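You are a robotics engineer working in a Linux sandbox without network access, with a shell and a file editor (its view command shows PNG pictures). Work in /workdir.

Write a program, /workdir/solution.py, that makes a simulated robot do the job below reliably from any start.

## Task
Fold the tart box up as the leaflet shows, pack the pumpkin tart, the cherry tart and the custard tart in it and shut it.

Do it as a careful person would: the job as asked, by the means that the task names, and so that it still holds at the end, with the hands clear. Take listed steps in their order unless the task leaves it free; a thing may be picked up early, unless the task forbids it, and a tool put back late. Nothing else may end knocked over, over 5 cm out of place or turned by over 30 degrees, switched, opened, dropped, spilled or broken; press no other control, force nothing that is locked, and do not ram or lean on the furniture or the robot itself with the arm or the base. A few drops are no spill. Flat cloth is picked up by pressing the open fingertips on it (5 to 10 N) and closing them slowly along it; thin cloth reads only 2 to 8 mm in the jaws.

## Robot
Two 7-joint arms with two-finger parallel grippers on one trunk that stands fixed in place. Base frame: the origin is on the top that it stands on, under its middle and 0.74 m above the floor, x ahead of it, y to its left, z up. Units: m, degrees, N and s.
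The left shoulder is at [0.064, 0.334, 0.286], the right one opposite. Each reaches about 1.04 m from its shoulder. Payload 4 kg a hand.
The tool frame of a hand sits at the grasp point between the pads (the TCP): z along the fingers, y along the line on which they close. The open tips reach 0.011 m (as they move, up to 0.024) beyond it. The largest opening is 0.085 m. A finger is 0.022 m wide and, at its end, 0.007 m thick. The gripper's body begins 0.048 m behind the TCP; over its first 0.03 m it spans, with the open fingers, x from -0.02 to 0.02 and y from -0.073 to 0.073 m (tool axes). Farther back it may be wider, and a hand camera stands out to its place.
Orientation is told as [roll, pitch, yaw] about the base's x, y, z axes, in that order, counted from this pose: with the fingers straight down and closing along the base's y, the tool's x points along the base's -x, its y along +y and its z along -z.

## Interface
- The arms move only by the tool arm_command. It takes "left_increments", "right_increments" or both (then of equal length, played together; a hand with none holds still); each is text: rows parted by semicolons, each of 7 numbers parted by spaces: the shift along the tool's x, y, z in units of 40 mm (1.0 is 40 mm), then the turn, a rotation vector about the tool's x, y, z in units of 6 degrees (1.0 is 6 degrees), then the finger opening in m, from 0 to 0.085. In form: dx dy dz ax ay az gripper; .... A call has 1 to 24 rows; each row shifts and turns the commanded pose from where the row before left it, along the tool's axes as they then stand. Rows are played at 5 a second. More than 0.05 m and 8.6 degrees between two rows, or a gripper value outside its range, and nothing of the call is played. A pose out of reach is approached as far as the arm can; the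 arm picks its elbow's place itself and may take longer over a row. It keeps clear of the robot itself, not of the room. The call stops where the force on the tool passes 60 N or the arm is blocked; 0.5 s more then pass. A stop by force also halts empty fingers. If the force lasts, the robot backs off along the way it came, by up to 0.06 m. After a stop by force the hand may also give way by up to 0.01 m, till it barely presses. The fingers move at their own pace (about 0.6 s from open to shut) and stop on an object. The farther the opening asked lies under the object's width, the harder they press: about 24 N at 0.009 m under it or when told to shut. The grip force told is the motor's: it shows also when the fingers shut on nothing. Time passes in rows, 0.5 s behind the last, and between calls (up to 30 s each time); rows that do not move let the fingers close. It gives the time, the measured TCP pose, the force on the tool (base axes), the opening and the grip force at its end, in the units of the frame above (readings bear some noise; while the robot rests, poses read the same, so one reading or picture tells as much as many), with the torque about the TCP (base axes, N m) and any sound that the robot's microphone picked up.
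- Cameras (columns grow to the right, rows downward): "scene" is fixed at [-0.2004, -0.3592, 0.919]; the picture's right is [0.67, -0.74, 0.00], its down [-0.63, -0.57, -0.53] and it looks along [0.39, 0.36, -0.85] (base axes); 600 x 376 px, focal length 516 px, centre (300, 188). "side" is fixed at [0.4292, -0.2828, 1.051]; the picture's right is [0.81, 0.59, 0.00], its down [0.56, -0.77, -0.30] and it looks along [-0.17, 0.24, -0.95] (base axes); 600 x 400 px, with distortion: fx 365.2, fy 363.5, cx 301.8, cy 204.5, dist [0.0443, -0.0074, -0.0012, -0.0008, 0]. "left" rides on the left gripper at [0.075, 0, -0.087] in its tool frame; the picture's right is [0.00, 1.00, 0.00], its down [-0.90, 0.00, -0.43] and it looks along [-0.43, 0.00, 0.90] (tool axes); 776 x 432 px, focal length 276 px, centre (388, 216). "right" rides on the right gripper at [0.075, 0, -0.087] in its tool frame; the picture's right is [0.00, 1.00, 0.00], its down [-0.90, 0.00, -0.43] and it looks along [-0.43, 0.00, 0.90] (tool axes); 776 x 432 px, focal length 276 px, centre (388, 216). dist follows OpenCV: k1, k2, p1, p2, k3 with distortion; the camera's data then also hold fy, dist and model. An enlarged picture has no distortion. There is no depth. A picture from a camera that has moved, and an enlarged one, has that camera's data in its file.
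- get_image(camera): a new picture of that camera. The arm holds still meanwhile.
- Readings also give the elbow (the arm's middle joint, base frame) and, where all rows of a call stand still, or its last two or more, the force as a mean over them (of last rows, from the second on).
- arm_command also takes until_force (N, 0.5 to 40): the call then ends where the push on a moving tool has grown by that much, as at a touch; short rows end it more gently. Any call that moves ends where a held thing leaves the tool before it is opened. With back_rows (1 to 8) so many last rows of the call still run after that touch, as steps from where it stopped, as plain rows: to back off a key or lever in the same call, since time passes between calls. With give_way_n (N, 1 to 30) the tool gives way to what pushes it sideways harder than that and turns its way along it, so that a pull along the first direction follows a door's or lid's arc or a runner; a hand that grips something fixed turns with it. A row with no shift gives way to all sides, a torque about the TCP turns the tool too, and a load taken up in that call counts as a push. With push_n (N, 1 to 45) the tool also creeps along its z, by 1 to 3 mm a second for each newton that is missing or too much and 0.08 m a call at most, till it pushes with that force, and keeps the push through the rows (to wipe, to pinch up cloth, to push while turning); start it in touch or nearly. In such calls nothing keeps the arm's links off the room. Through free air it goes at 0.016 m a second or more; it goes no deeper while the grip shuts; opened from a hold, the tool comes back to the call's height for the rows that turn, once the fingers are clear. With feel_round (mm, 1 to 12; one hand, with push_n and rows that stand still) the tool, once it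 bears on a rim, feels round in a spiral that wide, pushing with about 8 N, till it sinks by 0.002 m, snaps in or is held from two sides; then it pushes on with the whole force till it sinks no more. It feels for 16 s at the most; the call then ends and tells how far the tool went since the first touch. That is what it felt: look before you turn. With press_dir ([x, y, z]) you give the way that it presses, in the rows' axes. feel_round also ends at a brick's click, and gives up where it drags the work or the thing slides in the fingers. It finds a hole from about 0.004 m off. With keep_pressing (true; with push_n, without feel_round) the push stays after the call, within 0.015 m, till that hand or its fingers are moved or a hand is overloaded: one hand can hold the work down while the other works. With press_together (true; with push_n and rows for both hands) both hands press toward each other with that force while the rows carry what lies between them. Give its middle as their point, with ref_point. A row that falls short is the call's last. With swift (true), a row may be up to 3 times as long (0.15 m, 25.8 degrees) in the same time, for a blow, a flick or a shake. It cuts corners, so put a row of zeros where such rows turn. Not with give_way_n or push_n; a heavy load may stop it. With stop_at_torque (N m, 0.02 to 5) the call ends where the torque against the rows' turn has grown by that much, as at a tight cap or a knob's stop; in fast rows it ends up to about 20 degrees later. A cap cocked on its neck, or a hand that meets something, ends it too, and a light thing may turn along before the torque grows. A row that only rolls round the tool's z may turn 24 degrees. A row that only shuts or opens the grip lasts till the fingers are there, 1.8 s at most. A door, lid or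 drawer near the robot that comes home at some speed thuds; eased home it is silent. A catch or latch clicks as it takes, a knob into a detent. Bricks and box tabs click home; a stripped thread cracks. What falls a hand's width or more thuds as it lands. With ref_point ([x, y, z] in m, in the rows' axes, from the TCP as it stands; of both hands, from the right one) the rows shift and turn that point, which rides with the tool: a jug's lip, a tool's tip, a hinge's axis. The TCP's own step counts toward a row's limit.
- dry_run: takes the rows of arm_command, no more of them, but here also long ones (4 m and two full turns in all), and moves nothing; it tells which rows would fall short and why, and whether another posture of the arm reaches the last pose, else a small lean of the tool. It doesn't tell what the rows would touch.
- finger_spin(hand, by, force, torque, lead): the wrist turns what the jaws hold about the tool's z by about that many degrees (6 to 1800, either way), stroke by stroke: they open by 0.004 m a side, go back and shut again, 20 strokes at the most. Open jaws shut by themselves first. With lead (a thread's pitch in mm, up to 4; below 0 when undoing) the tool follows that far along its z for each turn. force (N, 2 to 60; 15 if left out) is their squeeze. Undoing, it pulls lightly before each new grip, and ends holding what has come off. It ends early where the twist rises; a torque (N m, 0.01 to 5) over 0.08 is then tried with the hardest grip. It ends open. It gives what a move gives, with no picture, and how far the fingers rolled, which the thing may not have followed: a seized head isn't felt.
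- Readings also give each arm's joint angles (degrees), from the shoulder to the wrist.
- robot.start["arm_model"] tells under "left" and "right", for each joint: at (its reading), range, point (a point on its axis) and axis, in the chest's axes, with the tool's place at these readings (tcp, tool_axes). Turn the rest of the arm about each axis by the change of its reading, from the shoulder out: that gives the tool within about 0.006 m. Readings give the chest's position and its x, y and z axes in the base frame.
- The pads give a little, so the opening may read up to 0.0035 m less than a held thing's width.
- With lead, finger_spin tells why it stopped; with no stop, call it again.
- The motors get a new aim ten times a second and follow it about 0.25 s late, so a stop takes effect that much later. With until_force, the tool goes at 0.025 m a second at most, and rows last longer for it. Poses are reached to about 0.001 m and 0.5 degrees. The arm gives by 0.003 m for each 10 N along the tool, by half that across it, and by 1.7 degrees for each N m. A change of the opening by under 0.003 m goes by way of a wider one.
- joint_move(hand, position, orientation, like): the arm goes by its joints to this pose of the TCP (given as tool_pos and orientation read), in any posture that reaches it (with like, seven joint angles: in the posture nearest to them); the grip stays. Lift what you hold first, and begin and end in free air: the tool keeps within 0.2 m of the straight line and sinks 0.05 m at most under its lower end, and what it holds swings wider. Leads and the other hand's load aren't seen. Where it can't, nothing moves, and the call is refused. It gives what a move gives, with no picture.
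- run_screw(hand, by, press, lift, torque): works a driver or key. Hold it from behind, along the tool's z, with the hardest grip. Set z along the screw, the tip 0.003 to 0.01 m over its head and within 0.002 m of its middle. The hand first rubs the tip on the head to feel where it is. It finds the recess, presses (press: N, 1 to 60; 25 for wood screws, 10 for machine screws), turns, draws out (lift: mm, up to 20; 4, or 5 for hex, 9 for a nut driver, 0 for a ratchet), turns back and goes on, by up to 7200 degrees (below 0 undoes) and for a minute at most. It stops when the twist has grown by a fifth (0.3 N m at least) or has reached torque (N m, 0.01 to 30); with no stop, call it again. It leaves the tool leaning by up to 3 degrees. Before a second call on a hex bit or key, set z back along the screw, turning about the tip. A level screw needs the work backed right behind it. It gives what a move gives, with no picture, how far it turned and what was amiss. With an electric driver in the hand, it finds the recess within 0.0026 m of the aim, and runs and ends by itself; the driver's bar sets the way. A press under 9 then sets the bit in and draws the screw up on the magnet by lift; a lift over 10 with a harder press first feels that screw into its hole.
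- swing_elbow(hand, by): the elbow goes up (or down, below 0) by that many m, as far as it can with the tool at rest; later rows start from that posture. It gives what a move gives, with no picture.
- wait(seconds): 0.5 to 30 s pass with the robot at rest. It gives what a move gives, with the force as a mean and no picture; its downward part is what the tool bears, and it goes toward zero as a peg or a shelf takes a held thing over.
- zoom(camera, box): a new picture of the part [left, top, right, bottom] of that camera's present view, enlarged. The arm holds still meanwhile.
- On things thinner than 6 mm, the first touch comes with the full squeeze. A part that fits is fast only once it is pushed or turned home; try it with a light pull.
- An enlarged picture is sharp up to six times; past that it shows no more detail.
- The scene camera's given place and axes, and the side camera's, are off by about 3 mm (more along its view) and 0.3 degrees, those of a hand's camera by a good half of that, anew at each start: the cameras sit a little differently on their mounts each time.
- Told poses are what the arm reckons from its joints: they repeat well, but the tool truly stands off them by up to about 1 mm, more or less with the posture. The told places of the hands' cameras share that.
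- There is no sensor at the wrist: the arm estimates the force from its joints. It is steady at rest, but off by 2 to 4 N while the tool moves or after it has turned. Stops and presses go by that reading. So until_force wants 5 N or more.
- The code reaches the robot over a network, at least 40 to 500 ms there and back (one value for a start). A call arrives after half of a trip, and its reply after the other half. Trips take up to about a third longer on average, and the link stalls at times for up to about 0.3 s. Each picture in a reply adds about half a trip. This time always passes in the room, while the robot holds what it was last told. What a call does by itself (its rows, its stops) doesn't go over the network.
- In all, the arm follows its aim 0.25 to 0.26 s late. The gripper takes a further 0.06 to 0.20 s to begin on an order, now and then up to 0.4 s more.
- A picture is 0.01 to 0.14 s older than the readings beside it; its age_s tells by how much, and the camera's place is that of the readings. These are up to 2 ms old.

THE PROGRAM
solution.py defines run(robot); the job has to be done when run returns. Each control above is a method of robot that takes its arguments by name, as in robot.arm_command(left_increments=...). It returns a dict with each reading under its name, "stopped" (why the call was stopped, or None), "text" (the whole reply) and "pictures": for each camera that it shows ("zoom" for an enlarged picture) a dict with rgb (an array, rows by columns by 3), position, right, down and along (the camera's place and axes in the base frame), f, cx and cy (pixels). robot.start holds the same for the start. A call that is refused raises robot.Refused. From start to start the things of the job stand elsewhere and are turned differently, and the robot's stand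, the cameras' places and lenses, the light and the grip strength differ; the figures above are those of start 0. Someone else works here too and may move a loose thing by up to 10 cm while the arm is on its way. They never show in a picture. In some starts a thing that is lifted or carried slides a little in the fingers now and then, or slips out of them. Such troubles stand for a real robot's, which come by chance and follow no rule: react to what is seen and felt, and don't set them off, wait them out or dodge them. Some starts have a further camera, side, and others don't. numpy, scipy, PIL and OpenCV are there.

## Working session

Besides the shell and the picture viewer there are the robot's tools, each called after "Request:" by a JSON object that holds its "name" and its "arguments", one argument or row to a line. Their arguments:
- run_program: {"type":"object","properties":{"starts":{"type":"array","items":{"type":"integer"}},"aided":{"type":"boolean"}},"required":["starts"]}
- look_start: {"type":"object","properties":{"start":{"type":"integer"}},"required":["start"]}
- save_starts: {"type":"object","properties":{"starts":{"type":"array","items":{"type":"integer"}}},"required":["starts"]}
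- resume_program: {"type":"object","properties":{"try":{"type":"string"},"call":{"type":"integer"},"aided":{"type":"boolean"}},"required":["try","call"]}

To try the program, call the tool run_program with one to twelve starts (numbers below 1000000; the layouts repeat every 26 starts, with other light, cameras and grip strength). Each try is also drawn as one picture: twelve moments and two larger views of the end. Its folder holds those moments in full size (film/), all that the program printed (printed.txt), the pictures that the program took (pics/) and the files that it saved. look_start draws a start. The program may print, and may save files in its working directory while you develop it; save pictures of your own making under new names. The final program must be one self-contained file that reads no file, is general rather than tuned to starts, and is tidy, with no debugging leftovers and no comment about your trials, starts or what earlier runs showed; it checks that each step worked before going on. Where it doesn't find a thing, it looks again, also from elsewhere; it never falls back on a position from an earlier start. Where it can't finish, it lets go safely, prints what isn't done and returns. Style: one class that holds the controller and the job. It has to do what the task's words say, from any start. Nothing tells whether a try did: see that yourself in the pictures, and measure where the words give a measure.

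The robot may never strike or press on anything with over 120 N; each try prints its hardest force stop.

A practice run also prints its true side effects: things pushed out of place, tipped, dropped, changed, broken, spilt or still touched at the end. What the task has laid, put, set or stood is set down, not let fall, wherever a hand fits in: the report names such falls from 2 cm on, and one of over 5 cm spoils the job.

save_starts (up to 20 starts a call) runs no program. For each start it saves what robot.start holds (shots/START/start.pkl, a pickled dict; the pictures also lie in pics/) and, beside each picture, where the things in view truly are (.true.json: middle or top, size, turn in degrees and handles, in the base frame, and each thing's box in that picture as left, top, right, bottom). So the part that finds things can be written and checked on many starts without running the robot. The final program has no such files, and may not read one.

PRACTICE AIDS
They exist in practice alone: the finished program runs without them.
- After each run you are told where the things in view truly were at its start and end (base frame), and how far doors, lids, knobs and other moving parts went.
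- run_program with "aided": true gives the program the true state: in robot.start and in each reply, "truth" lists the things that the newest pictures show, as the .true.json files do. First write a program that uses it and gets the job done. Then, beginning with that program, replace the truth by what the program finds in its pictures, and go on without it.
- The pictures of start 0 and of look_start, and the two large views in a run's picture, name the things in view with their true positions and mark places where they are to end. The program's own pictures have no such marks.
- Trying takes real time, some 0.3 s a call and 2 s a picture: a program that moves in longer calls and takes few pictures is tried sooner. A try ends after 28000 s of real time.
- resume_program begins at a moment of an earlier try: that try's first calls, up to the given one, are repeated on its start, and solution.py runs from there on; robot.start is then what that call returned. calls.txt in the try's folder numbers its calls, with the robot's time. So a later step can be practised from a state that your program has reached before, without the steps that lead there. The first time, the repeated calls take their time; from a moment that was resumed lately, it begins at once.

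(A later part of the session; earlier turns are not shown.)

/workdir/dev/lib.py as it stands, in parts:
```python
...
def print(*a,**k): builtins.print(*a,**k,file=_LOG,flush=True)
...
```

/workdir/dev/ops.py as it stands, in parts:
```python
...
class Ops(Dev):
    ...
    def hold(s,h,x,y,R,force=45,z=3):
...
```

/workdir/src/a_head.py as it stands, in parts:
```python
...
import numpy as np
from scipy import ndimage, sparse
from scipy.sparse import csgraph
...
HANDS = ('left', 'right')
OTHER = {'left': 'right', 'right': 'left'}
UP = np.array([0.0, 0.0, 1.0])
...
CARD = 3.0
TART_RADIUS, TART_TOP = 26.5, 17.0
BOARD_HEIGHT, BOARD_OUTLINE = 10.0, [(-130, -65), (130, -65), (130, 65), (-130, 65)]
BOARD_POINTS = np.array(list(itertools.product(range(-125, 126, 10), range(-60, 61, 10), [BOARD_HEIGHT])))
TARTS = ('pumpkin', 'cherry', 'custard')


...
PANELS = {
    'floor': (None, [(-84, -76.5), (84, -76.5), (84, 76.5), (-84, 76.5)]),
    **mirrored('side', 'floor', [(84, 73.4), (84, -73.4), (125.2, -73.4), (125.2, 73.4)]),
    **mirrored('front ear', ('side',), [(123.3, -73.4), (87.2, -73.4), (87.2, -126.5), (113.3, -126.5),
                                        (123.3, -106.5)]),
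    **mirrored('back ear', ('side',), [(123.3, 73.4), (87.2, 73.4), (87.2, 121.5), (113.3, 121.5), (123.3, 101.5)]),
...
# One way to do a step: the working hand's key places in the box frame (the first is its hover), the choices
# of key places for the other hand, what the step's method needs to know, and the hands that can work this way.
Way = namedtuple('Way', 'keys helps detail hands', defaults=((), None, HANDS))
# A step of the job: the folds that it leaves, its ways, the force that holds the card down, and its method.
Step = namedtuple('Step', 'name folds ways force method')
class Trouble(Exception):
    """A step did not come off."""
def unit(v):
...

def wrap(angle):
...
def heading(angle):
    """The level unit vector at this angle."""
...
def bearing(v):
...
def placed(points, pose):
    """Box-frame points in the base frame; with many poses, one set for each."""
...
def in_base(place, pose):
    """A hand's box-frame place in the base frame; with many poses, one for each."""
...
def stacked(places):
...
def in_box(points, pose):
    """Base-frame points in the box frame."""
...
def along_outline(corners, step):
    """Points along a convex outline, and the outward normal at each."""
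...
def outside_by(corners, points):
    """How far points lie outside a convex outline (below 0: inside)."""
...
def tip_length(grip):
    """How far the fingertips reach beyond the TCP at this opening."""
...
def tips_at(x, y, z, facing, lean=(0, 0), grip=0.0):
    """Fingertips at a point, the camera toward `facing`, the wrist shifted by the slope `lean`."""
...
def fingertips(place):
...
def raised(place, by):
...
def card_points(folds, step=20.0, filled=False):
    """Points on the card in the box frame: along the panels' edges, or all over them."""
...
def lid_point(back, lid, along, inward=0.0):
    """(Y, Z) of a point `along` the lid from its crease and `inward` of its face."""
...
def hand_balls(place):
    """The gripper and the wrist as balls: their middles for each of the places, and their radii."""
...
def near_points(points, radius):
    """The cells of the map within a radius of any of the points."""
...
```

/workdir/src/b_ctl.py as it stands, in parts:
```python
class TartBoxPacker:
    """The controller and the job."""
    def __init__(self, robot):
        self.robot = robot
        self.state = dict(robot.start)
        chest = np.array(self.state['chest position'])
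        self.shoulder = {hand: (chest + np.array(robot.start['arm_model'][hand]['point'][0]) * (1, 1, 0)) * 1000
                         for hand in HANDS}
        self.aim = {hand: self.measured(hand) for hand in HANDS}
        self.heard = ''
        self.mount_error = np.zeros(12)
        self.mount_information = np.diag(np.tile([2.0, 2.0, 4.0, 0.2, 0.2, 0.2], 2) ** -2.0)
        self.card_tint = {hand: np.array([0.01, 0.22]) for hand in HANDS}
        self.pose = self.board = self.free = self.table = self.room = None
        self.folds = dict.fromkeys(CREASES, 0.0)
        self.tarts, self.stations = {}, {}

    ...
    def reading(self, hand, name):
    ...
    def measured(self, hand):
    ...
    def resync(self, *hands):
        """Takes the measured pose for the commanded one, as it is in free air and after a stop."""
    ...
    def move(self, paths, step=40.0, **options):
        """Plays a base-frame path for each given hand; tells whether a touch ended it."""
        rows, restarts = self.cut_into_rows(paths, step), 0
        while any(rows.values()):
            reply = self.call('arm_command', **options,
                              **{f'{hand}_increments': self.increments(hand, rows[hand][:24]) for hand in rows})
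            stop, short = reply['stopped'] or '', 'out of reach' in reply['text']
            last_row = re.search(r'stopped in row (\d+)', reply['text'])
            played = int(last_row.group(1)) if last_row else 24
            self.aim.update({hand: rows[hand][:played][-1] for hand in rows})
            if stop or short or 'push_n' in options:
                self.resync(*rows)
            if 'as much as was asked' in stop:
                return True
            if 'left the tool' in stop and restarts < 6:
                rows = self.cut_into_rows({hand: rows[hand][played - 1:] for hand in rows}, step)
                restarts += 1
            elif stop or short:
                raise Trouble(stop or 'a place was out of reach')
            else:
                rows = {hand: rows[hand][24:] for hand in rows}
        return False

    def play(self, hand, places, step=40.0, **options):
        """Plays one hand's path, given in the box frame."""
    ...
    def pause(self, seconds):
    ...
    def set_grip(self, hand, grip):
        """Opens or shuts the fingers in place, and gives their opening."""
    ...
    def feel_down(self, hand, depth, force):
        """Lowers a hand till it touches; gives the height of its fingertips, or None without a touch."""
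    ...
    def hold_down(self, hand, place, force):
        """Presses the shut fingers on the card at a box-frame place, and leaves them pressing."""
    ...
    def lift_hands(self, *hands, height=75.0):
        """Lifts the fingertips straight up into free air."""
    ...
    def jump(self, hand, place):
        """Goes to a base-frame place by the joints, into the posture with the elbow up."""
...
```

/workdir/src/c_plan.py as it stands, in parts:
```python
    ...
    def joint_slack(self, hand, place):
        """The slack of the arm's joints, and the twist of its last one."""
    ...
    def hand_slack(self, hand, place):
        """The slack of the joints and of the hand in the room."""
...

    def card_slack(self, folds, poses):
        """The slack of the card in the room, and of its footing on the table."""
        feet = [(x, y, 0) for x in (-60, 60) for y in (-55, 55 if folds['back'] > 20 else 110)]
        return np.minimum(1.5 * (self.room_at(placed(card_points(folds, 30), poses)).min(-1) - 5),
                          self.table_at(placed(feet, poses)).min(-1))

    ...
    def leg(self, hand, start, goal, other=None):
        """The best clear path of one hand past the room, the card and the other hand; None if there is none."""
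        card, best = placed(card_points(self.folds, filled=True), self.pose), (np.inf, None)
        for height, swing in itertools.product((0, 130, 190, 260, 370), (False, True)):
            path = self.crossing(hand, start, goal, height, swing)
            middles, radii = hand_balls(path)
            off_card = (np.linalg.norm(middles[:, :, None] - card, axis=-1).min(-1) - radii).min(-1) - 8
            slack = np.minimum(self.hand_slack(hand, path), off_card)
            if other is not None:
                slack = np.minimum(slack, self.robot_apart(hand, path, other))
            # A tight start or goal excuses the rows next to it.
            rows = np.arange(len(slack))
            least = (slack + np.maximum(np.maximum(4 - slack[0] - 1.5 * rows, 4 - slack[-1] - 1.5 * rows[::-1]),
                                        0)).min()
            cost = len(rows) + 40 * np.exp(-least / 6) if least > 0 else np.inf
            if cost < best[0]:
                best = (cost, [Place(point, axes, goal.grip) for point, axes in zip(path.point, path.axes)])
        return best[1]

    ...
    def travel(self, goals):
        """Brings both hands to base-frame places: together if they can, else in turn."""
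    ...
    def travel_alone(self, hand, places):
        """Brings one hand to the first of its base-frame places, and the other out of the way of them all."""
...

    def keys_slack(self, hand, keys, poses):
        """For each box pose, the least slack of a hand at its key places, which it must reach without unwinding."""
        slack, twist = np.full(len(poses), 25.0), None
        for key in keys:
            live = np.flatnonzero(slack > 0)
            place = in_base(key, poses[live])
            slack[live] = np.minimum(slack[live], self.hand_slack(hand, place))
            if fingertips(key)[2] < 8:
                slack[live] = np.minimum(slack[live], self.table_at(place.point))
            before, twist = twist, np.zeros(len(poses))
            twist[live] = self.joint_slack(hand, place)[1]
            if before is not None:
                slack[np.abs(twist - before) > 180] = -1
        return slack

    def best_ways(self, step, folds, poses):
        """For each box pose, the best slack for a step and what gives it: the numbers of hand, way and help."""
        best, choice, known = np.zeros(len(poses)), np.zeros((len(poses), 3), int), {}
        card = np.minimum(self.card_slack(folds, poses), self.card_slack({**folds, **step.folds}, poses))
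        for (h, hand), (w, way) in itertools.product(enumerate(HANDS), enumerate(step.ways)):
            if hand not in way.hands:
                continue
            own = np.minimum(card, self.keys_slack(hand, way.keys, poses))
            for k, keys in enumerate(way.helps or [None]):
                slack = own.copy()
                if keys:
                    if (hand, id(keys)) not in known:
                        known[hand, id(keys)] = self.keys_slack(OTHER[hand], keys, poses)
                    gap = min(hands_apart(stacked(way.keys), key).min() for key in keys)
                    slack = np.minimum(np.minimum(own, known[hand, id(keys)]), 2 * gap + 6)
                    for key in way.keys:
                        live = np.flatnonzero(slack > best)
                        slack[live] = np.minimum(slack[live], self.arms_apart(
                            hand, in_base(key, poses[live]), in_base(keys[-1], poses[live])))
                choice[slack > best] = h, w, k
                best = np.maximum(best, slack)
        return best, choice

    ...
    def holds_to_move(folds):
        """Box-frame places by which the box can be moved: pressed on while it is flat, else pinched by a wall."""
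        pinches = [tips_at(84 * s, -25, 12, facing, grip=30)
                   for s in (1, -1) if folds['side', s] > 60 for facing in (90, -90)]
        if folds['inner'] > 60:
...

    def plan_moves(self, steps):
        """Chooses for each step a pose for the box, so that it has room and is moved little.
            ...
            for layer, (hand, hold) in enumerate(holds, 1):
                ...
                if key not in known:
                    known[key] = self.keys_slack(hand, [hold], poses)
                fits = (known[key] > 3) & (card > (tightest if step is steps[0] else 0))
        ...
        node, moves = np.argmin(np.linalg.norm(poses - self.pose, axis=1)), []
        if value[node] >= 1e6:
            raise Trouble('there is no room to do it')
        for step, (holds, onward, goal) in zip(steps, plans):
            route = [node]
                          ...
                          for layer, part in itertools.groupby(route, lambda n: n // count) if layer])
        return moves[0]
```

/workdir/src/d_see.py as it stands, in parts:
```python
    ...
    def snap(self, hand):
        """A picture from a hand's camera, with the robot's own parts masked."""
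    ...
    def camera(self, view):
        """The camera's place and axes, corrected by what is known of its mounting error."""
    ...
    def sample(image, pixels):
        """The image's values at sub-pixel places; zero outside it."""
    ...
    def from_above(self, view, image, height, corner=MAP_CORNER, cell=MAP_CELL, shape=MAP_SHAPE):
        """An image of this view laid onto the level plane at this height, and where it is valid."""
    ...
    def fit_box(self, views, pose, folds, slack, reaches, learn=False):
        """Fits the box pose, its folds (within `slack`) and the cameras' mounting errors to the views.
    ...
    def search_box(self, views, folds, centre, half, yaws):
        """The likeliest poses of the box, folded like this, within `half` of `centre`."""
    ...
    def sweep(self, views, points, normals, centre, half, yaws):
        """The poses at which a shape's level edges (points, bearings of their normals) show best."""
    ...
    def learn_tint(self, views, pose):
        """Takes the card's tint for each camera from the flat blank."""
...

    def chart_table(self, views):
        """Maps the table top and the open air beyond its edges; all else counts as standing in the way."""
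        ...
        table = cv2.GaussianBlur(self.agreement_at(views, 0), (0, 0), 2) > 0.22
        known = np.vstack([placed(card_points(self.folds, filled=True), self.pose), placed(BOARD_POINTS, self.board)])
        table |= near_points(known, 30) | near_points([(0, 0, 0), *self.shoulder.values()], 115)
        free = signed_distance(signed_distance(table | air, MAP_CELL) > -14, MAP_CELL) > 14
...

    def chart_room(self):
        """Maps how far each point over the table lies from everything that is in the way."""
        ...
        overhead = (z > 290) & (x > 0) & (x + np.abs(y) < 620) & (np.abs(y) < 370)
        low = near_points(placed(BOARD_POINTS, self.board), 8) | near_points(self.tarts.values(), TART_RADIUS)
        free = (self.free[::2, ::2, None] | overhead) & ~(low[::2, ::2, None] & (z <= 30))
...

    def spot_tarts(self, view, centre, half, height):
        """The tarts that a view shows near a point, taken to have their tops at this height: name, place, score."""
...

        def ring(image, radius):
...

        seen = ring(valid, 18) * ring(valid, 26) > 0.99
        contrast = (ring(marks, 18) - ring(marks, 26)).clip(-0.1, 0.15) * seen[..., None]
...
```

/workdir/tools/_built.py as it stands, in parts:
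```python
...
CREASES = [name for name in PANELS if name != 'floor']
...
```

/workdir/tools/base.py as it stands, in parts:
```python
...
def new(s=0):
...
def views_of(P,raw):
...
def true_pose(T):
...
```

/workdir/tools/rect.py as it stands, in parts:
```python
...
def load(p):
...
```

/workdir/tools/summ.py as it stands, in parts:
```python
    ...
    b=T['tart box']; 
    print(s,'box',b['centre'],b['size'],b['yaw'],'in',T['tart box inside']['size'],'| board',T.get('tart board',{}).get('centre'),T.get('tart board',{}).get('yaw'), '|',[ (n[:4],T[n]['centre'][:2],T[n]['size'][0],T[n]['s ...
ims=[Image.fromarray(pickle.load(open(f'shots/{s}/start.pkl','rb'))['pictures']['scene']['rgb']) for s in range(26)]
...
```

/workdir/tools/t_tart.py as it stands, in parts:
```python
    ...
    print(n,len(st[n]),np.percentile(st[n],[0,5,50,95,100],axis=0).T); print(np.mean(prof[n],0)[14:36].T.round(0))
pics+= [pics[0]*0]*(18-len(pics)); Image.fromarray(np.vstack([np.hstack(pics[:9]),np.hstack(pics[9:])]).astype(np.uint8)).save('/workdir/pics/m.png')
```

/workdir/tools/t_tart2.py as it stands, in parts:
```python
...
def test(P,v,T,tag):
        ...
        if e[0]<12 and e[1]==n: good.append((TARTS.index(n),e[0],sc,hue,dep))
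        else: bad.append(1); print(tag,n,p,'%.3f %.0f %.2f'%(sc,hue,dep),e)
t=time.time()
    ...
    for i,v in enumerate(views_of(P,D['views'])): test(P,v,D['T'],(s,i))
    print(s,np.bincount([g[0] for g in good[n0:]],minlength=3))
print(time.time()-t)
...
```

```bash
cd /workdir; python3 - <<'E'
p='/workdir/src/d_see.py'; s=open(p).read()
i=s.index("        seen = ring(valid, 18)")
s=s[:i]+'''        seen = ring(valid, 19) * ring(valid, 26) > 0.99
        contrast = np.arctan((ring(marks, 19) - ring(marks, 26)) / 0.2) * seen[..., None]
        score = np.sort(contrast, 0)[2:9].mean(0).max(-1) * (seen.sum(0) >= 13)
        spotted = []
        for peak in np.argwhere((score > 0.25) & (score == ndimage.maximum_filter(score, 21))):
            patch = tuple(slice(max(at - 6, 0), at + 7) for at in peak)
            middle = np.array([part.start for part in patch]) + ndimage.center_of_mass(
                (score[patch] - 0.7 * score[tuple(peak)]).clip(0))
            filling = self.sample(tint, np.vstack([middle + rays * radius for radius in (6, 12, 17)])[:, ::-1])
            colour = np.median(filling, 0)
            blotchy = np.median(np.linalg.norm(filling - colour, axis=1)) / np.linalg.norm(colour)
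            for name, (low, high, depth) in FILLINGS.items():
                if low < bearing(colour) < high and np.linalg.norm(colour) > depth and blotchy < 0.35:
                    spotted.append((name, np.array([*(corner + cell * middle), height]), score[tuple(peak)], blotchy, np.linalg.norm(colour)))
        return spotted
'''
open(p,'w').write(s)
p='/workdir/src/a_head.py'; s=open(p).read()
s=s.replace("TARTS = ('pumpkin', 'cherry', 'custard')\n","# Each tart's filling: the range of its hue in Lab, and the least depth of its colour.\nFILLINGS = {'pumpkin': (44, 64, 0.55), 'cherry': (15, 44, 0.4), 'custard': (74, 110, 0.42)}\nTARTS = tuple(FILLINGS)\n")
open(p,'w').write(s)
p='/workdir/tools/t_tart2.py'; s=open(p).read()
s=s.replace("else: bad.append(1); print(tag,n,p,'%.3f %.0f %.2f'%(sc,hue,dep),e)","else: bad.append((round(float(sc),2),tag,n,p[:2].round().tolist(),'%.2f %.2f %.0f'%(hue,dep,e[0])))")
s+="print(len(bad))\nfor b in sorted(bad,key=lambda b:-b[0])[:14]: print(b)\n"
s=s.replace("minlength=3))","minlength=3),end=' ')")
open(p,'w').write(s)
E
cd tools; python3 t_tart2.py | head -50
```

```text
0 [4 4 3] 1 [3 3 1] 4 [1 0 0] 5 [4 5 2] 7 [4 3 3] 8 [3 3 3] 19 [1 1 2] 22 [4 5 6] 25 [4 4 4] 13.92009162902832
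pumpkin 49 [[ 0.239  0.619  2.622  5.707 11.721]
 [ 0.359  0.843  1.012  1.042  1.053]
 [ 0.009  0.011  0.015  0.105  0.194]
 [ 0.653  0.855  0.998  1.038  1.077]]
cherry 48 [[ 0.374  1.039  3.126  6.034 10.19 ]
 [ 0.342  0.845  1.266  1.293  1.308]
 [ 0.015  0.018  0.025  0.232  0.344]
 [ 0.428  0.754  1.155  1.202  1.257]]
custard 38 [[0.263 0.657 2.86  5.054 8.012]
 [0.743 0.896 0.965 1.042 1.071]
 [0.011 0.013 0.018 0.045 0.223]
 [0.447 0.571 0.624 0.65  0.677]]
22
(0.66, (1, 3), 'cherry', [392.0, -474.0], '0.33 0.44 870')
(0.59, (1, 3), 'cherry', [337.0, -469.0], '0.22 0.54 858')
(0.58, (1, 5), 'cherry', [337.0, -467.0], '0.22 0.50 856')
(0.57, (1, 3), 'cherry', [369.0, -478.0], '0.32 0.45 871')
(0.5, (19, 4), 'cherry', [383.0, 486.0], '0.08 1.12 14')
(0.48, (7, 3), 'pumpkin', [374.0, 402.0], '0.16 0.82 23')
(0.43, (1, 5), 'pumpkin', [364.0, -420.0], '0.23 0.56 813')
(0.41, (7, 3), 'pumpkin', [300.0, 365.0], '0.14 0.84 21')
(0.4, (19, 'right'), 'pumpkin', [460.0, 494.0], '0.12 0.78 24')
(0.33, (7, 0), 'pumpkin', [266.0, -54.0], '0.03 0.61 441')
(0.32, (1, 5), 'cherry', [356.0, -493.0], '0.29 0.48 884')
(0.31, (24, 'right'), 'custard', [476.0, 452.0], '0.03 0.43 43')
(0.29, (5, 2), 'custard', [392.0, -172.0], '0.02 0.47 35')
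(0.29, (7, 4), 'pumpkin', [263.0, -63.0], '0.03 0.58 451')
```

```bash
cd /workdir; python3 - <<'E'
p='/workdir/src/d_see.py'; s=open(p).read()
s=s.replace("np.argwhere((score > 0.25)","np.argwhere((score > 0.55)")
s=s.replace("""                if low < bearing(colour) < high and np.linalg.norm(colour) > depth and blotchy < 0.35:
                    spotted.append((name, np.array([*(corner + cell * middle), height]), score[tuple(peak)], blotchy, np.linalg.norm(colour)))
""","""                merit = score[tuple(peak)] - blotchy / 2
                if low < bearing(colour) < high and np.linalg.norm(colour) > depth and merit > 0.55:
                    spotted.append((name, np.array([*(corner + cell * middle), height]), merit))
""")
open(p,'w').write(s)
E
cd tools; cat > t_tart2.py <<'E'
from base import *
A=[]
for s in (0,1,4,5,7,8,19,22,25):
    D=pickle.load(open(f'/workdir/runs/045_start{s}/survey.pkl','rb')); P=new(s); V=views_of(P,D['views']); T=D['T']
    P.fit_box(V,true_pose(T),P.folds,{n:.3 for n in CREASES},(4,3,2,2,1.5),True)
    for v in V:
        for n,p,sc in P.spot_tarts(v,(280,0),np.array([280,700]),27.):
            if n+' tart' in T:
                e=p[:2]-np.array(T[n+' tart']['centre'][:2])*1000; d=(p-v.origin); sl=d[:2]/-d[2]
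                if np.linalg.norm(e)<15: A.append((*e,*sl,sc))
A=np.array(A); k=(A[:,:2]*A[:,2:4]).sum()/(A[:,2:4]**2).sum(); r=A[:,:2]-k*A[:,2:4]; print(len(A),k,r.mean(0),np.percentile(np.linalg.norm(r,axis=1),[50,90,100]))
sl=np.linalg.norm(A[:,2:4],axis=1)
for a,b in ((0,.3),(.3,.6),(.6,1),(1,3)): m=(sl>a)&(sl<=b); print(a,m.sum(),((A[m,:2]*A[m,2:4]).sum(1)/sl[m]).mean(),np.linalg.norm(r[m],axis=1).mean())
E
python3 t_tart2.py
```

```text
76 0.7385952007214794 [-0.5  -0.25] [1.69 2.95 3.83]
0 12 0.22497371243487063 1.4359306041076196
0.3 33 0.7132942159710921 1.6375648148865654
0.6 23 -0.23039649645815422 2.038680907582798
1 8 1.8426871697446812 1.7845090397599517
```

```bash
cd /workdir; cat > src/e_look.py <<'E'

    # ================================================================ looking

    def survey(self):
        """Pictures of the whole table from high up, three from each hand."""
        rounds, views = {}, []
        for hand, side in zip(HANDS, (1, -1)):
            places = [tips_at(x, side * y, 335, side * facing, -lean * heading(side * facing)[:2])
                      for x, y, facing, lean in ((325, 160, 90, 0.08), (360, 150, 0, 0.25), (340, 160, -90, 0.25))]
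            rounds[hand] = places[::-1] if self.reading(hand, 'joint angles')[6] > -25 else places
        if self.room is None:
            first, second = sorted(HANDS, key=lambda hand: self.aim[hand].point @ self.shoulder[hand])
            try:
                self.jump(first, rounds[first][0])
            except self.robot.Refused:
                first, second = second, first
                self.jump(first, rounds[first][0])
            self.jump(second, rounds[second][0])
        else:
            self.travel({hand: rounds[hand][0] for hand in HANDS})
        for stop in range(3):
            self.move({hand: [rounds[hand][stop]] for hand in HANDS})
            views += [self.snap(hand) for hand in HANDS]
        self.resync(*HANDS)
        return views

    def view_of(self, point, avoid=()):
        """Brings a hand over a point and takes a picture; `avoid` lists camera places that were used before."""
        choices = []
        for hand, angle, radius, height, facing in itertools.product(
                HANDS, range(0, 360, 45), (40, 110, 190), (200, 320), (-50, 0, 50)):
            place = tips_at(*(point + radius * heading(angle))[:2], height, angle + facing)
            lens = place.point + place.axes @ (75, 0, -87)
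            if self.hand_slack(hand, place) > 8 and all(np.linalg.norm(lens - used) > 130 for used in avoid):
                choices.append((radius + abs(height - 320) / 2 + abs(abs(facing) - 50) / 2, hand, place))
        if not choices:
            raise Trouble('no camera can be brought there')
        _, hand, place = min(choices, key=lambda choice: choice[0])
        self.travel_alone(hand, [place])
        return self.snap(hand)

    def find_box(self, views, centre, half, yaws):
        """The best fit of the box, folded as it is, within `half` of `centre`."""
        slack = {name: 3.0 if self.folds[name] > 10 else 0.5 for name in CREASES}
        return max((self.fit_box(views, pose, self.folds, slack, (8, 5, 3, 2))
                    for pose in self.search_box(views, self.folds, centre, np.array(half), yaws)),
                   key=lambda fit: fit[2])

    def find_tarts(self, views, names, centre=(250, 0), half=(400, 720)):
        """The middles of the named tarts' tops, as far as the views show them."""
        found, merits = {}, {}
        for view in views:
            lens = self.camera(view)[0]
            for name, point, merit in self.spot_tarts(view, centre, half, BOARD_HEIGHT + TART_TOP):
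                merit += unit(lens - point)[2]
                if name in names and merit > merits.get(name, 0):
                    height = self.height_under(point) + TART_TOP
                    found[name], merits[name] = lens + (point - lens) * (height - lens[2]) / (point - lens)[2], merit
        return found

    def height_under(self, point):
        """The height of what a tart at this point stands on: the board, the card or the table."""
        if self.board is None or outside_by(BOARD_OUTLINE, in_box(point, self.board)) < 0:
            return BOARD_HEIGHT
        return CARD if outside_by(PANELS['floor'][1], in_box(point, self.pose)) < 0 else 0.0

    def chart(self, views):
        """Finds the tarts and their board in the views, and maps the room round them."""
        self.tarts = self.find_tarts(views, TARTS)
        if self.tarts:
            points, normals = along_outline(BOARD_OUTLINE, 5.0)
            self.board = self.sweep(views, points + UP * BOARD_HEIGHT, bearing(normals),
                                    np.median(list(self.tarts.values()), 0)[:2], np.array([100, 100]),
                                    np.arange(-90, 90, 3.0))[0]
        self.chart_table(views)
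        self.chart_room()

    def take_stock(self):
        """Finds the flat blank and the tarts, and learns the cameras' errors and the room."""
        for _ in range(2):
            views = self.survey()
            self.pose, _, agreement, _ = self.find_box(views, (250, 0), (260, 440), np.arange(-180, 180, 2.5))
            if agreement > 0.7:
                break
        else:
            raise Trouble('the blank was not found')
        self.learn_tint(views, self.pose)
        self.pose = self.fit_box(views, self.pose, self.folds, dict.fromkeys(CREASES, 0.3), (4, 3, 2, 2, 1.5), True)[0]
        self.chart(views)
        for turn_number in range(4):
            if len(self.tarts) == len(TARTS) and all(self.free_at(tart, 75) for tart in self.tarts.values()):
                break
            spot = np.mean(list(self.tarts.values()), 0) if self.tarts else (220, 480 * (-1) ** turn_number, 0)
            views.append(self.view_of(np.array(spot), [view.origin for view in views[6:]]))
            self.chart(views)

    def free_at(self, point, radius):
        return self.free[near_points([point], radius)].all()

    def look(self, *worked):
        """Finds the box and its folds again; gives how far the box lies from where it was thought to be."""
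        views = [self.snap(hand) for hand in HANDS]
        before = self.pose
        self.pose, self.folds = self.see_box(views, worked)
        return self.distance(before, self.pose)

    @staticmethod
    def distance(one, two):
        return np.linalg.norm((one - two)[:2]) + 2.5 * abs(wrap(one[2] - two[2]))

    def see_box(self, views, worked):
        slack = {name: 30.0 if name in worked else 3.0 if self.folds[name] > 10 else 1.0 for name in CREASES}
        return self.fit_box(views, self.pose, self.folds, slack, (6, 4, 3, 2, 1.5))[:2]

E
cat > src/f_job.py <<'E'
    # ================================================================ moving the box

    def shift_box(self, hand, hold, route):
        """Drags the flat blank, or carries the box by a wall, along a route of poses."""
        route = np.column_stack([route[:, :2], np.unwrap(route[:, 2], period=360)])
        route[1:-1] = (route[:-2] + 2 * route[1:-1] + route[2:]) / 4
        places = [in_base(hold, pose) for pose in route]
        self.travel_alone(hand, [raised(places[0], 65)] + places)
        self.look()
        if self.distance(self.pose, route[0]) > 14:
            return False
        if hold.grip:
            self.play(hand, [raised(hold, 45), hold], 15)
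            if self.set_grip(hand, 0) > 13:
                raise Trouble('the fingers did not shut on the wall')
            self.carry(hand, [place._replace(grip=0) for place in places[1:]], 18)
            self.set_grip(hand, hold.grip)
        else:
            self.hold_down(hand, hold, 16)
            self.move({hand: places[1:]}, 10, push_n=16)
        self.pose = route[-1]
        self.lift_hands(hand)
        return self.look() < 14

    def carry(self, hand, places, step):
        """Moves a hand that holds something, and gives up if that leaves the fingers."""
        self.loaded = True
        self.move({hand: places}, step)
        self.loaded = False

    def make_room(self, steps):
        """Brings the box to where the first of the steps can be done: gives the hand, the way and its help."""
        step = steps[0]
        for _ in range(6):
            if step.name in self.stations and self.distance(self.pose, self.stations[step.name]) < 25:
                (slack,), ((hand, way, keys),) = self.best_ways(step, self.folds, self.pose[None])
                if slack > 0:
                    return HANDS[hand], step.ways[way], (step.ways[way].helps or [None])[keys]
            all(self.shift_box(*move) for move in self.plan_moves(steps)[1])
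        raise Trouble('the box did not come to a place with room')

    # ================================================================ the steps

    def fold_steps(self, s):
        """The steps that fold the box up to its open lid, beginning with the side wall on side `s`."""
        return [self.side_step(s), self.side_step(-s),
                self.ear_step(s, 1), self.ear_step(-s, 1), self.ear_step(-s, -1), self.ear_step(s, -1),
                self.front_step(), self.wing_step(s), self.wing_step(-s), self.flap_step(),
                self.back_step(), self.lid_step()]

    @staticmethod
    def holders(spots, facings, leans=((0, 0),)):
        """The key places, hover and touch, of each way to hold the card down."""
        places = [tips_at(*spot, CARD, facing, lean) for lean in leans for spot in spots for facing in facings]
        return [[raised(place, 70), place] for place in places]

    def check(self, least):
        """Lifts the hands and looks whether each crease has kept its least angle."""
        self.lift_hands(*HANDS)
        self.look(*least)
        return all(self.folds[name] >= angle for name, angle in least.items())

    @staticmethod
    def pusher(x, y, outward):
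        """Places of a fingertip whose flat face pushes toward a crease, by its distance from it and its height."""
        return lambda u, z: tips_at(*((x, y) + (u + 11) * heading(outward)[:2]), z, outward)

    def raise_edge(self, hand, at, name, width, preload):
        """Lifts a flat panel by pressing on its edge, and brings the fingertip under it."""
        if self.folds[name] < 10:
            self.play(hand, [at(width + 6, 30), at(width + 6, 6)], 20)
            table = self.feel_table(hand)
            arc = [at(width * np.cos(a) - preload * np.cos(1.5 * a), table + width * np.sin(a))
                   for a in np.radians([0, 0, 7, 14, 21, 28, 35, 42])]
            self.play(hand, [at(width - 2, table), at(width - preload + 4, table), *arc, at(0.8 * width, 0.6 * width)])
        self.play(hand, [at(width + 5, 0.5 * width), at(width + 5, 1.5), at(width, 1.5)], 20)

    def feel_table(self, hand):
        height = self.feel_down(hand, 12, 6)
        if height is not None and height > 2.2:
            raise Trouble('the fingertip did not land on the table')
        return 0.3 if height is None else height + 0.1

    def side_step(self, s):
        def fold(hand, at):
            self.raise_edge(hand, at, name, 41.2, 13)
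            self.play(hand, [at(*p) for p in ((38, 2), (30, 8), (20, 16), (8, 22), (-5, 23), (-15, 21), (-23, 19))], 7)
            self.pause(15)
            self.play(hand, [at(-15, 25), at(20, 25), at(35, 35)], 15)
            self.folds[name] = 82.0
            return self.check({name: 74})

        name, outward, ways = ('side', s), 90 - 90 * s, []
        for y in (0, -40, 40):
            at = self.pusher(84 * s, y, outward)
            helps = self.holders([(-58 * s, y)], outward + np.array([180, 120, 240]))
            ways.append(Way([at(47, 70), at(47, 0), at(-23, 19)], helps, at))
        return Step(f'the {SIDE_NAMES[s]} side wall', {name: 82.0}, ways, 45, fold)

    def ear_step(self, s, end):
        def at(facing, angle, gap=0.0, z=14.0):
            normal, along = heading(angle) * (s, end, 0), heading(angle + 90) * (s, end, 0)
            half = 11 * abs(normal @ heading(facing)) + 12 * abs(normal @ heading(facing + 90))
            hinge = np.array([s * (84 + 17 / np.tan(np.radians(max(self.folds['side', s], 76)))), end * 73.3, z])
            return tips_at(*(hinge + 30 * along + (half + CARD / 2 + gap) * normal), facing)

        def fold(hand, facing):
            again = self.folds[name] > 60
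            start, peak = max(self.folds[name] - 15, -10), (158 if end < 0 else 166) + 4 * again
            self.play(hand, [at(facing, start, 10, 70), at(facing, start, 10),
                             *[at(facing, angle) for angle in np.linspace(start + 10, peak, 10)]], 20)
            self.pause(3 + 3 * again)
            self.play(hand, [at(facing, angle) for angle in (140, 115, 90, 75)])
            self.folds[name] = 90.0
            return self.check({name: 82 if end < 0 else 88})

        name, outward = ('front ear' if end < 0 else 'back ear', s), bearing(np.array([s, end]))
        helps = self.holders([(-50 * s, -45 * end), (-50 * s, 35 * end), (45 * s, -45 * end)],
                             outward + np.array([180, 120, 240]))
        ways = [Way([at(facing, -10, 10, 70), at(facing, -10, 10), at(facing, 75), at(facing, 165)], helps, facing)
                for facing in outward + np.array([45, -45, 0, 90, -90])]
        return Step(f'the {SIDE_NAMES[s]} {name[0]}', {name: 90.0}, ways, 20, fold)

    def front_step(self):
        def fold(hand, detail):
            x, facing = detail
            at = self.pusher(x, 0, -90)
            self.play(hand, [at(170, 30), at(170, 6)], 20)
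            table = self.feel_table(hand)
            self.play(hand, [at(164, table), at(156, table), at(156, table + 5), at(155, table + 12), at(153, 20),
                             at(150, 28), at(146, 36)], 8)
            self.play(hand, [at(139, 38), at(130, 36), at(122, 34), at(115, 34)], 10)
            self.play(hand, [at(74.5 + 51 * np.cos(a), 1.5 + 51 * np.sin(a))
                             for a in np.radians([48, 56, 66, 76, 88, 98, 108, 115, 120])])
            # The fingers turn on the leaning wall, open astride it and squeeze the inner wall home.
            astride = [(-50, 46, 0), (-56, 47, 12), (-62, 47, 24), (-69, 47, 36), (-69, 47, 36), (-68, 41, 36),
                       (-63, 38, 36), (-61, 32, 36), (-61, 26, 36), (-63, 20, 32), (-63, 12, 32), (-63, 5, 32),
                       (-66, 5, 26), (-69, 5, 20)]
            self.play(hand, [tips_at(x, y, z, facing, grip=grip) for y, z, grip in astride])
            self.play(hand, [tips_at(x, y, 5, facing, grip=15)._replace(grip=0) for y in (-71, -72, -72, -72)])
            squeezed = self.measured(hand).grip < 12
            self.set_grip(hand, 30)
            self.play(hand, [tips_at(x, -72, 58, facing, grip=30), *[tips_at(x, -73, 54, facing)] * 4])
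            if squeezed:
                self.feel_down(hand, 19, 25)
            self.folds.update(rolled)
            return self.check({'front': 84, 'inner': 80}) and squeezed

        rolled, ways = {'front': 89.0, 'rim': 82.0, 'inner': 97.0}, []
        for s in (1, -1):
            at, helps = self.pusher(-10 * s, 0, -90), self.holders([(25 * s, 50)], (90, 40, 140), [(0, 0.2)])
            ways += [Way([at(170, 70), at(170, 0), at(49, 46), tips_at(-10 * s, -50, 46, facing),
                          tips_at(-10 * s, -61, 9, facing, grip=36)], helps, (-10 * s, facing)) for facing in (0, 180)]
        return Step('the front wall', rolled, ways, 45, fold)

    def wing_step(self, s):
        def fold(hand, at):
            self.raise_edge(hand, at, name, 32.7, 13)
            self.play(hand, [at(*p) for p in ((26, 2), (22, 5.5), (18, 9.5), (14, 13), (4, 17), (-5, 18))], 12)
            self.play(hand, [at(-8, 20), at(25, 22), at(30, 35)])
            self.folds[name] = 50.0
            return self.check({name: 38})

        name, outward, at = ('wing', s), 90 - 90 * s, self.pusher(79.6 * s, 200, 90 - 90 * s)
        helps = self.holders([(-55 * s, 200)], outward + np.array([180, 120, 240]))
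        return Step(f'the {SIDE_NAMES[s]} wing', {name: 50.0}, [Way([at(39, 70), at(39, 0), at(-8, 18)], helps, at)],
                    45, fold)

    def flap_step(self):
        def fold(hand, at):
            self.raise_edge(hand, at, 'flap', 32.7, 14)
            self.play(hand, [at(*p) for p in ((26, 2), (22, 5.5), (18, 9.5), (14, 13), (4, 17), (-6, 18), (-13, 17),
                                              (-19, 14), (-27, 12), (-31, 8), (-31, 6))], 12)
            self.pause(8)
            self.play(hand, [at(-21, 20), at(25, 22)])
            self.folds['flap'] = 103.0
            return self.check({'flap': 96})

        at = self.pusher(0, 260.3, 90)
        helps = self.holders([(0, 140)], (-90, 0, 180), [(0, -0.12), (0, -0.25)])
        return Step('the flap', {'flap': 103.0}, [Way([at(39, 70), at(39, 0), at(-31, 9)], helps, at)], 45, fold)

    def back_step(self):
        def pinch(facing, back, lid, grip=0.0, off=0.0):
            tilt = np.radians(back + lid + 8)
            y, z = lid_point(back, lid, 142.9) + (9 + off) * np.array([-np.sin(tilt), np.cos(tilt)])
            return tips_at(0, y, z, facing, (0, -np.tan(tilt)))._replace(grip=grip)

        def under(angle, drop):
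            return at(76.5 + 181 * np.cos(np.radians(angle)), 1.5 + 181 * np.sin(np.radians(angle)) - drop)

        def fold(hand, facing):
            # Pulling the lid up by its flap, kept straight, breaks the back wall's crease and not the lid's.
            self.play(hand, [pinch(facing, 0, 0, 30, 50), pinch(facing, 0, 0, 30)], 20)
            self.set_grip(hand, 0)
            self.play(hand, [pinch(facing, *p) for p in [(2, 2), (8, 4), (15, 4), (22, 4), (29, 4), *[(35, 4)] * 6,
                                                         (24, 3), (14, 0)]])
            self.set_grip(hand, 30)
            self.play(hand, [pinch(facing, 14, 0, 30, 45), at(272, 100), at(272, 40)])
            self.play(hand, [at(272, 8), at(260, 8), *[under(angle, 24) for angle in (10, 13, 17, 22, 30, 40)]], 20)
            self.play(hand, [*[under(angle, 26) for angle in (50, 60, 70, 80)], at(*top)], 30)
            self.pause(3)
            self.play(hand, [under(70, 26), under(50, 26), at(240, 120), at(240, 170)])
            self.folds.update(raised_folds)
            return self.check({'back': 22})

        at, top, raised_folds = self.pusher(0, 0, 90), lid_point(76, 22, 144.4) - np.array([0, 28]), {
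            'back': 38.0, 'lid': 8.0}
        helps = self.holders([(0, -18), (0, -40)], (0, 180, -90), [(0, -0.3), (0, -0.45)])
        ways = [Way([pinch(facing, 0, 0, 30, 60), pinch(facing, 0, 0, 30), pinch(facing, 35, 4), at(272, 100),
                     at(272, 8), at(*top)], helps, facing) for facing in (0, 180)]
        return Step('the back wall', raised_folds, ways, 30, fold)

    def lid_step(self):
        def behind(back, lid, gap=0.0):
            y, z = lid_point(back, lid, 120)
            return at(y + gap, z)

        def fold(hand, stop):
            back, lid = self.folds['back'], self.folds['lid']
            self.play(OTHER[hand], [raised(stop, 60), stop, stop._replace(point=stop.point + (0, 10, 0))], 20)
            self.play(hand, [behind(back, lid, 45), *[behind(*p) for p in (
                (back, lid), (58, 18), (68, 22), (78, 28), (88, 35), (90, 43), (90, 50))]], 30)
            self.pause(12)
            self.play(hand, [*[behind(*p) for p in ((85, 38), (70, 28), (52, 18))], at(175, 150), at(185, 215)])
            self.play(OTHER[hand], [stop._replace(point=stop.point - (0, 5, 0))])
            self.folds.update(creased)
            return self.check({'back': 40, 'lid': 18})

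        at, creased = self.pusher(0, 0, 90), {'back': 47.0, 'lid': 25.0}
        stop = tips_at(0, -100, 15, -90, (0, -0.3))
        way = Way([at(250, 170), behind(38, 8, 45), behind(78, 28), behind(90, 50)], [[raised(stop, 60), stop]], stop)
        return Step('the lid', creased, [way], 0, fold)

    def grasps(self, hand, tart, lean):
        """The base-frame places in which a hand can take a tart, each with its slack."""
        places = [tips_at(*tart[:2], tart[2] - TART_TOP + 8, facing, lean * heading(facing)[:2], 72)
                  for facing in range(0, 360, 20)]
        slack = np.minimum(self.joint_slack(hand, stacked(places))[0],
                           self.hand_slack(hand, raised(stacked(places), 50)))
        return places, slack

    def tart_step(self, name):
        def pack(hand, detail):
            self.take_tart(hand, name, *detail)
            return self.set_tart(hand, name, detail[1])

        (x, y, facing), ways = TART_SLOTS[name], []
        for lean in (0, 0.2, -0.2, 0.4, -0.4):
            hands = {hand: min(self.grasps(hand, self.tarts[name], lean)[1].max() + 8, 25 - 25 * abs(lean))
                     if name in self.tarts else 25 for hand in HANDS}
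            slots = [tips_at(x, y, CARD + 3, way, lean * heading(way)[:2], 53) for way in (facing, facing + 180)]
            ways += [Way([raised(slot, 48), raised(slot, 3)], (), (lean, slot), hands) for slot in slots]
        return Step(f'the {name} tart', {}, ways, 0, pack)

    def take_tart(self, hand, name, lean, slot):
        for _ in range(4):
            places, slack = self.grasps(hand, self.tarts[name], lean)
            slack = np.minimum(slack, self.off_card(stacked(places)) + 6)
            if slack.max() < 0:
                raise Trouble('the tart cannot be taken this way')
            spins = [abs(wrap(bearing(place.axes[:, 0]) - bearing(slot.axes[:, 0]) - self.pose[2])) for place in places]
            grasp = places[np.argmax(np.minimum(slack, 20) - np.array(spins) / 30 - 100 * (slack < 0))]
            self.travel_alone(hand, [raised(grasp, 70), grasp, in_base(slot, self.pose)])
            shift = self.look_for_tart(hand, name)
            if np.linalg.norm(shift) < 12:
                break
        else:
            raise Trouble('the tart was not where it had been seen')
        grasp = grasp._replace(point=grasp.point + shift)
        self.move({hand: [raised(grasp, 40), raised(grasp, 14)]}, 15)
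        height = self.feel_down(hand, 36, 7)
        if height is None or height > self.tarts[name][2] - 5:
            raise Trouble('the fingers did not come down beside the tart')
        self.move({hand: [raised(self.aim[hand], 3 + tip_length(53) - tip_length(72))]})
        if not 50 < self.set_grip(hand, TART_GRIP) < 57:
            raise Trouble('the fingers did not shut on the tart')

    def look_for_tart(self, hand, name):
        """Finds a tart again, from farther off if need be; gives its shift."""
        before = self.tarts[name]
        found = self.find_tarts([self.snap(hand)], [name], before, 140)
        if not found:
            found = self.find_tarts(self.survey(), [name]) or self.find_tarts([self.view_of(before)], [name])
            if not found:
                raise Trouble(f'the {name} tart was not found')
            self.tarts.update(found)
            return np.full(3, np.inf)
        self.tarts.update(found)
        return self.tarts[name] - before

    def set_tart(self, hand, name, slot):
        slot = slot._replace(grip=TART_GRIP)
        start = raised(self.aim[hand], 54 - fingertips(self.aim[hand])[2])
        path = self.leg(hand, start, in_base(raised(slot, 48), self.pose), self.aim[OTHER[hand]])
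        if path is None:
            raise Trouble('the tart has no clear path')
        self.carry(hand, path, 30)
        self.play(hand, [raised(slot, 14)], 15)
        held = self.measured(hand).grip > 50
        self.feel_down(hand, 14, 6)
        self.set_grip(hand, 62)
        self.lift_hands(hand, height=90)
        self.tarts[name] = placed(fingertips(slot) * (1, 1, 0) + UP * (CARD + TART_TOP), self.pose)
        self.look()
        self.look_for_tart(hand, name)
        if held and np.linalg.norm((in_box(self.tarts[name], self.pose) - fingertips(slot))[:2]) < 10:
            del self.tarts[name]
            return True
        return False

    def tuck_step(self):
        def at(s, x, back, lid, inward=27.0, roll=0.2, up=0.0):
            y, z = lid_point(back, lid, 130, inward)
            return tips_at(s * (x + 11), y - 12 * roll, z - 12 + up, 90 - 90 * s, (0.06 * s, roll))

        def tuck(hand, s):
            def both(rows, step):
                self.move({side: [in_base(at(sign, *row), self.pose) for row in rows]
                           for side, sign in ((hand, s), (OTHER[hand], -s))}, step)

            back, lid = self.folds['back'], self.folds['lid']
            both([(118, back, lid, 23, 0.2, 50), (118, back, lid, 23), (104, back, lid, 23),
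                  *[(x, back, lid, inward) for x, inward in ((98, 24), (92, 25), (86, 26), (81, 27), (76, 27))]], 40)
            both([(76, b, l, 27, roll) for b, l, roll in (
                (back + 3, lid + 10, 0.05), (back + 12, lid + 17, -0.1), (back + 24, lid + 21, -0.2), (86, 50, -0.2),
                (90, 57, -0.2), (90, 64, -0.2), (90, 66, -0.1), (90, 70, 0))], 20)
            both([(84, 90, 70, 27, 0), (104, 90, 70, 27, 0), (104, 90, 70, 27, 0, 70)], 40)
            self.folds.update(tucked)
            return self.check({'lid': 55, ('wing', 1): 80, ('wing', -1): 80})

        tucked = {'back': 90.0, 'lid': 66.0, ('wing', 1): 88.0, ('wing', -1): 88.0}
        keys = {s: [at(s, 118, 47, 25, 23, 0.2, 50), at(s, 118, 47, 25, 23), at(s, 76, 47, 25),
                    at(s, 76, 71, 46, 27, -0.2), at(s, 76, 90, 64, 27, -0.2), at(s, 104, 90, 70, 27, 0)]
                for s in (1, -1)}
        return Step('the wings', tucked, [Way(keys[s], [keys[-s]], s) for s in (1, -1)], 0, tuck)

    def shut_step(self):
        def shut(hand, place):
            self.play(hand, [raised(place, 61)])
            self.feel_down(hand, 61, 15)
            self.pause(5)
            self.lift_hands(hand, height=130)
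            self.folds['lid'] = 91.0
            self.pause(3)
            return self.check({'lid': 88})

        places = [tips_at(0, -35, 39, facing) for facing in range(0, 360, 45)]
        return Step('the lid shut', {'lid': 91.0}, [Way([raised(place, 95), place], (), place) for place in places],
                    0, shut)

    # ================================================================ the job

    def attempt(self, steps):
        """One attempt at the first of the steps; tells whether it worked."""
        step = steps[0]
        hand, way, keys = self.make_room(steps)
        if keys:
            self.travel({hand: in_base(way.keys[0], self.pose), OTHER[hand]: in_base(keys[0], self.pose)})
            if self.look() > 12:
                raise Trouble('the box has been moved')
        if step.force:
            self.hold_down(OTHER[hand], keys[-1], step.force)
            if self.look() > 12:
                raise Trouble('the box has been moved')
        elif not keys and 'tart' not in step.name:
            self.travel_alone(hand, [in_base(key, self.pose) for key in way.keys])
            if self.look() > 12:
                raise Trouble('the box has been moved')
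        return step.method(hand, way.detail)

    def withdraw(self):
        """Lets go and lifts both hands clear."""
        self.loaded = False
        self.lift_hands(*HANDS)

    def run(self):
        self.take_stock()
        side = min((1, -1), key=lambda s: self.plan_moves(self.fold_steps(s)[:2])[0])
        self.stations = {}
        steps = self.fold_steps(side) + [self.tart_step(name) for name in TARTS] + [self.tuck_step(), self.shut_step()]
        while steps:
            for _ in range(4):
                try:
                    if self.attempt(steps):
                        break
                except Trouble as trouble:
                    print(f'{steps[0].name}: {trouble}')
                    self.withdraw()
                    self.look(*steps[0].folds)
            else:
                print('Not done:', ', '.join(step.name for step in steps))
                break
            steps.pop(0)
        self.lift_hands(*HANDS, height=200)


E
cat > src/z_run.py <<'E'
def run(robot):
    TartBoxPacker(robot).run()
E
python3 - <<'E'
p='/workdir/src/a_head.py'; s=open(p).read()
s=s.replace("TARTS = tuple(FILLINGS)\n","""TARTS = tuple(FILLINGS)
TART_GRIP = 48.0
# Where each tart goes in the box frame, and the way that the hand faces there.
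TART_SLOTS = {'pumpkin': (42, 21, 0), 'cherry': (-42, 21, 0), 'custard': (0, -26, -90)}
SIDE_NAMES = {1: 'right', -1: 'left'}
""")
s=s.replace("defaults=((), None, HANDS))","defaults=(dict.fromkeys(HANDS, 25.0),))")
s=s.replace("and the hands that can work this way.","and the most slack that each hand has this way.")
open(p,'w').write(s)
p='/workdir/src/b_ctl.py'; s=open(p).read()
s=s.replace("        self.heard = ''\n","        self.heard, self.loaded = '', False\n")
s=s.replace("if 'left the tool' in stop and restarts < 6:","if 'left the tool' in stop and not self.loaded and restarts < 6:")
open(p,'w').write(s)
p='/workdir/src/c_plan.py'; s=open(p).read()
s=s.replace("""            if hand not in way.hands:
                continue
            own = np.minimum(card, self.keys_slack(hand, way.keys, poses))
""","""            own = self.keys_slack(hand, way.keys, poses, np.minimum(card, way.hands[hand]))
""")
s=s.replace("def keys_slack(self, hand, keys, poses):","def keys_slack(self, hand, keys, poses, most):")
s=s.replace("slack, twist = np.full(len(poses), 25.0), None","slack, twist = np.minimum(np.full(len(poses), 25.0), most), None")
s=s.replace("self.keys_slack(OTHER[hand], keys, poses)","self.keys_slack(OTHER[hand], keys, poses, card)")
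s=s.replace("self.keys_slack(hand, [hold], poses)","self.keys_slack(hand, [hold], poses, 25)")
s=s.replace("""        if value[node] >= 1e6:
            raise Trouble('there is no room to do it')
""","""        total = value[node]
""")
s=s.replace("        return moves[0]\n","        return total, moves[0] if total < 1e6 else []\n")
s=s.replace("""        card, best = placed(card_points(self.folds, filled=True), self.pose), (np.inf, None)
""","""        best = (np.inf, None)
""")
s=s.replace("""            middles, radii = hand_balls(path)
            off_card = (np.linalg.norm(middles[:, :, None] - card, axis=-1).min(-1) - radii).min(-1) - 8
            slack = np.minimum(self.hand_slack(hand, path), off_card)
""","""            slack = np.minimum(self.hand_slack(hand, path), self.off_card(path))
""")
s=s.replace("""    def card_slack(self""","""    def off_card(self, place):
        \"\"\"The slack between a hand and the box as it lies.\"\"\"
        middles, radii = hand_balls(place)
        card = spatial.KDTree(card_points(self.folds, filled=True))
        return (card.query(in_box(middles, self.pose))[0] - radii).min(-1) - 8

    def card_slack(self""")
s=s.replace("""        pinches = [tips_at(84""","""        if folds['lid'] > 55:
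            return []
        pinches = [tips_at(84""")
open(p,'w').write(s)
p='/workdir/src/a_head.py'; s=open(p).read()
s=s.replace("from scipy import ndimage, sparse","from scipy import ndimage, sparse, spatial")
open(p,'w').write(s)
p='/workdir/src/d_see.py'; s=open(p).read()
s=s.replace("""        known = np.vstack([placed(card_points(self.folds, filled=True), self.pose), placed(BOARD_POINTS, self.board)])
""","""        known = [*placed(card_points(self.folds, filled=True), self.pose), *self.board_points()]
""")
s=s.replace("near_points(placed(BOARD_POINTS, self.board), 8)","near_points(self.board_points(), 8)")
s=s.replace("""    def chart_table(self""","""    def board_points(self):
        return [] if self.board is None else placed(BOARD_POINTS, self.board)

    def chart_table(self""")
open(p,'w').write(s)
E
cat > tools/t_plan.py <<'E'
from base import *
import sys
ims=[]
for s in (0,1,4,5,7,8,19,22,25):
    D=pickle.load(open(f'/workdir/runs/045_start{s}/survey.pkl','rb')); P=new(s); V=views_of(P,D['views']); T=D['T']; t=time.time()
    P.pose=P.fit_box(V,true_pose(T),P.folds,{n:.3 for n in CREASES},(4,3,2,2,1.5),True)[0]; P.chart(V); t1=time.time()
    b=T.get('tart board'); 
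    print(s,list(P.tarts),P.board,b and (b['centre'],b['yaw']),'%.1f'%(t1-t))
    pickle.dump({k:getattr(P,k) for k in ('pose','board','tarts','free','table','room')},open(f'/workdir/data/map{s}.pkl','wb'))
    L=[P.from_above(v,v.colour,0) for v in V]; m=sum(a*k[...,None] for a,k in L)/(sum(k for a,k in L)[...,None]+1e-3)
    im=cv2.cvtColor(m.astype(np.float32),cv2.COLOR_Lab2RGB)*255
    im[~P.free]*=(1,.4,.4); im[P.free&(P.table<0)]*=(.4,.4,1); im[np.repeat(np.repeat(P.room[:,:,3]<0,2,0),2,1)&P.free]*=(.4,1,.4)
    ims.append(im[::-1,::-1].astype(np.uint8))
Image.fromarray(np.vstack([np.hstack(ims[i:i+3]) for i in (0,3,6)])).save('/workdir/pics/m.png')
E
cd tools; python3 t_plan.py 2>&1 | tail -20
```

```text
0 ['custard', 'cherry', 'pumpkin'] [ 282.99 -226.76  -45.  ] ([0.283, -0.226, 0.005], 44.0) 3.8
1 ['pumpkin', 'cherry', 'custard'] [257.   470.29  87.  ] ([0.258, 0.471, 0.005], -4.0) 3.6
4 ['pumpkin'] [ 194.39 -553.77    3.  ] ([0.197, -0.555, 0.005], 92.0) 3.7
5 ['cherry', 'pumpkin', 'custard'] [ 297.5  -115.02  -15.  ] ([0.298, -0.116, 0.005], 75.0) 3.7
7 ['pumpkin', 'cherry', 'custard'] [374.76 425.03  27.  ] ([0.375, 0.425, 0.005], -63.0) 3.8
8 ['cherry', 'custard', 'pumpkin'] [190.06 177.99  87.  ] ([0.193, 0.179, 0.005], -3.0) 3.7
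19 ['custard', 'cherry', 'pumpkin'] [382.27 500.55  12.  ] ([0.381, 0.499, 0.005], 102.0) 3.9
22 ['custard', 'cherry', 'pumpkin'] [ 405.37 -111.25  -63.  ] ([0.406, -0.112, 0.005], 28.0) 4.1
25 ['pumpkin', 'cherry', 'custard'] [ 301.46 -307.53  -36.  ] ([0.303, -0.308, 0.005], -124.0) 3.6
```

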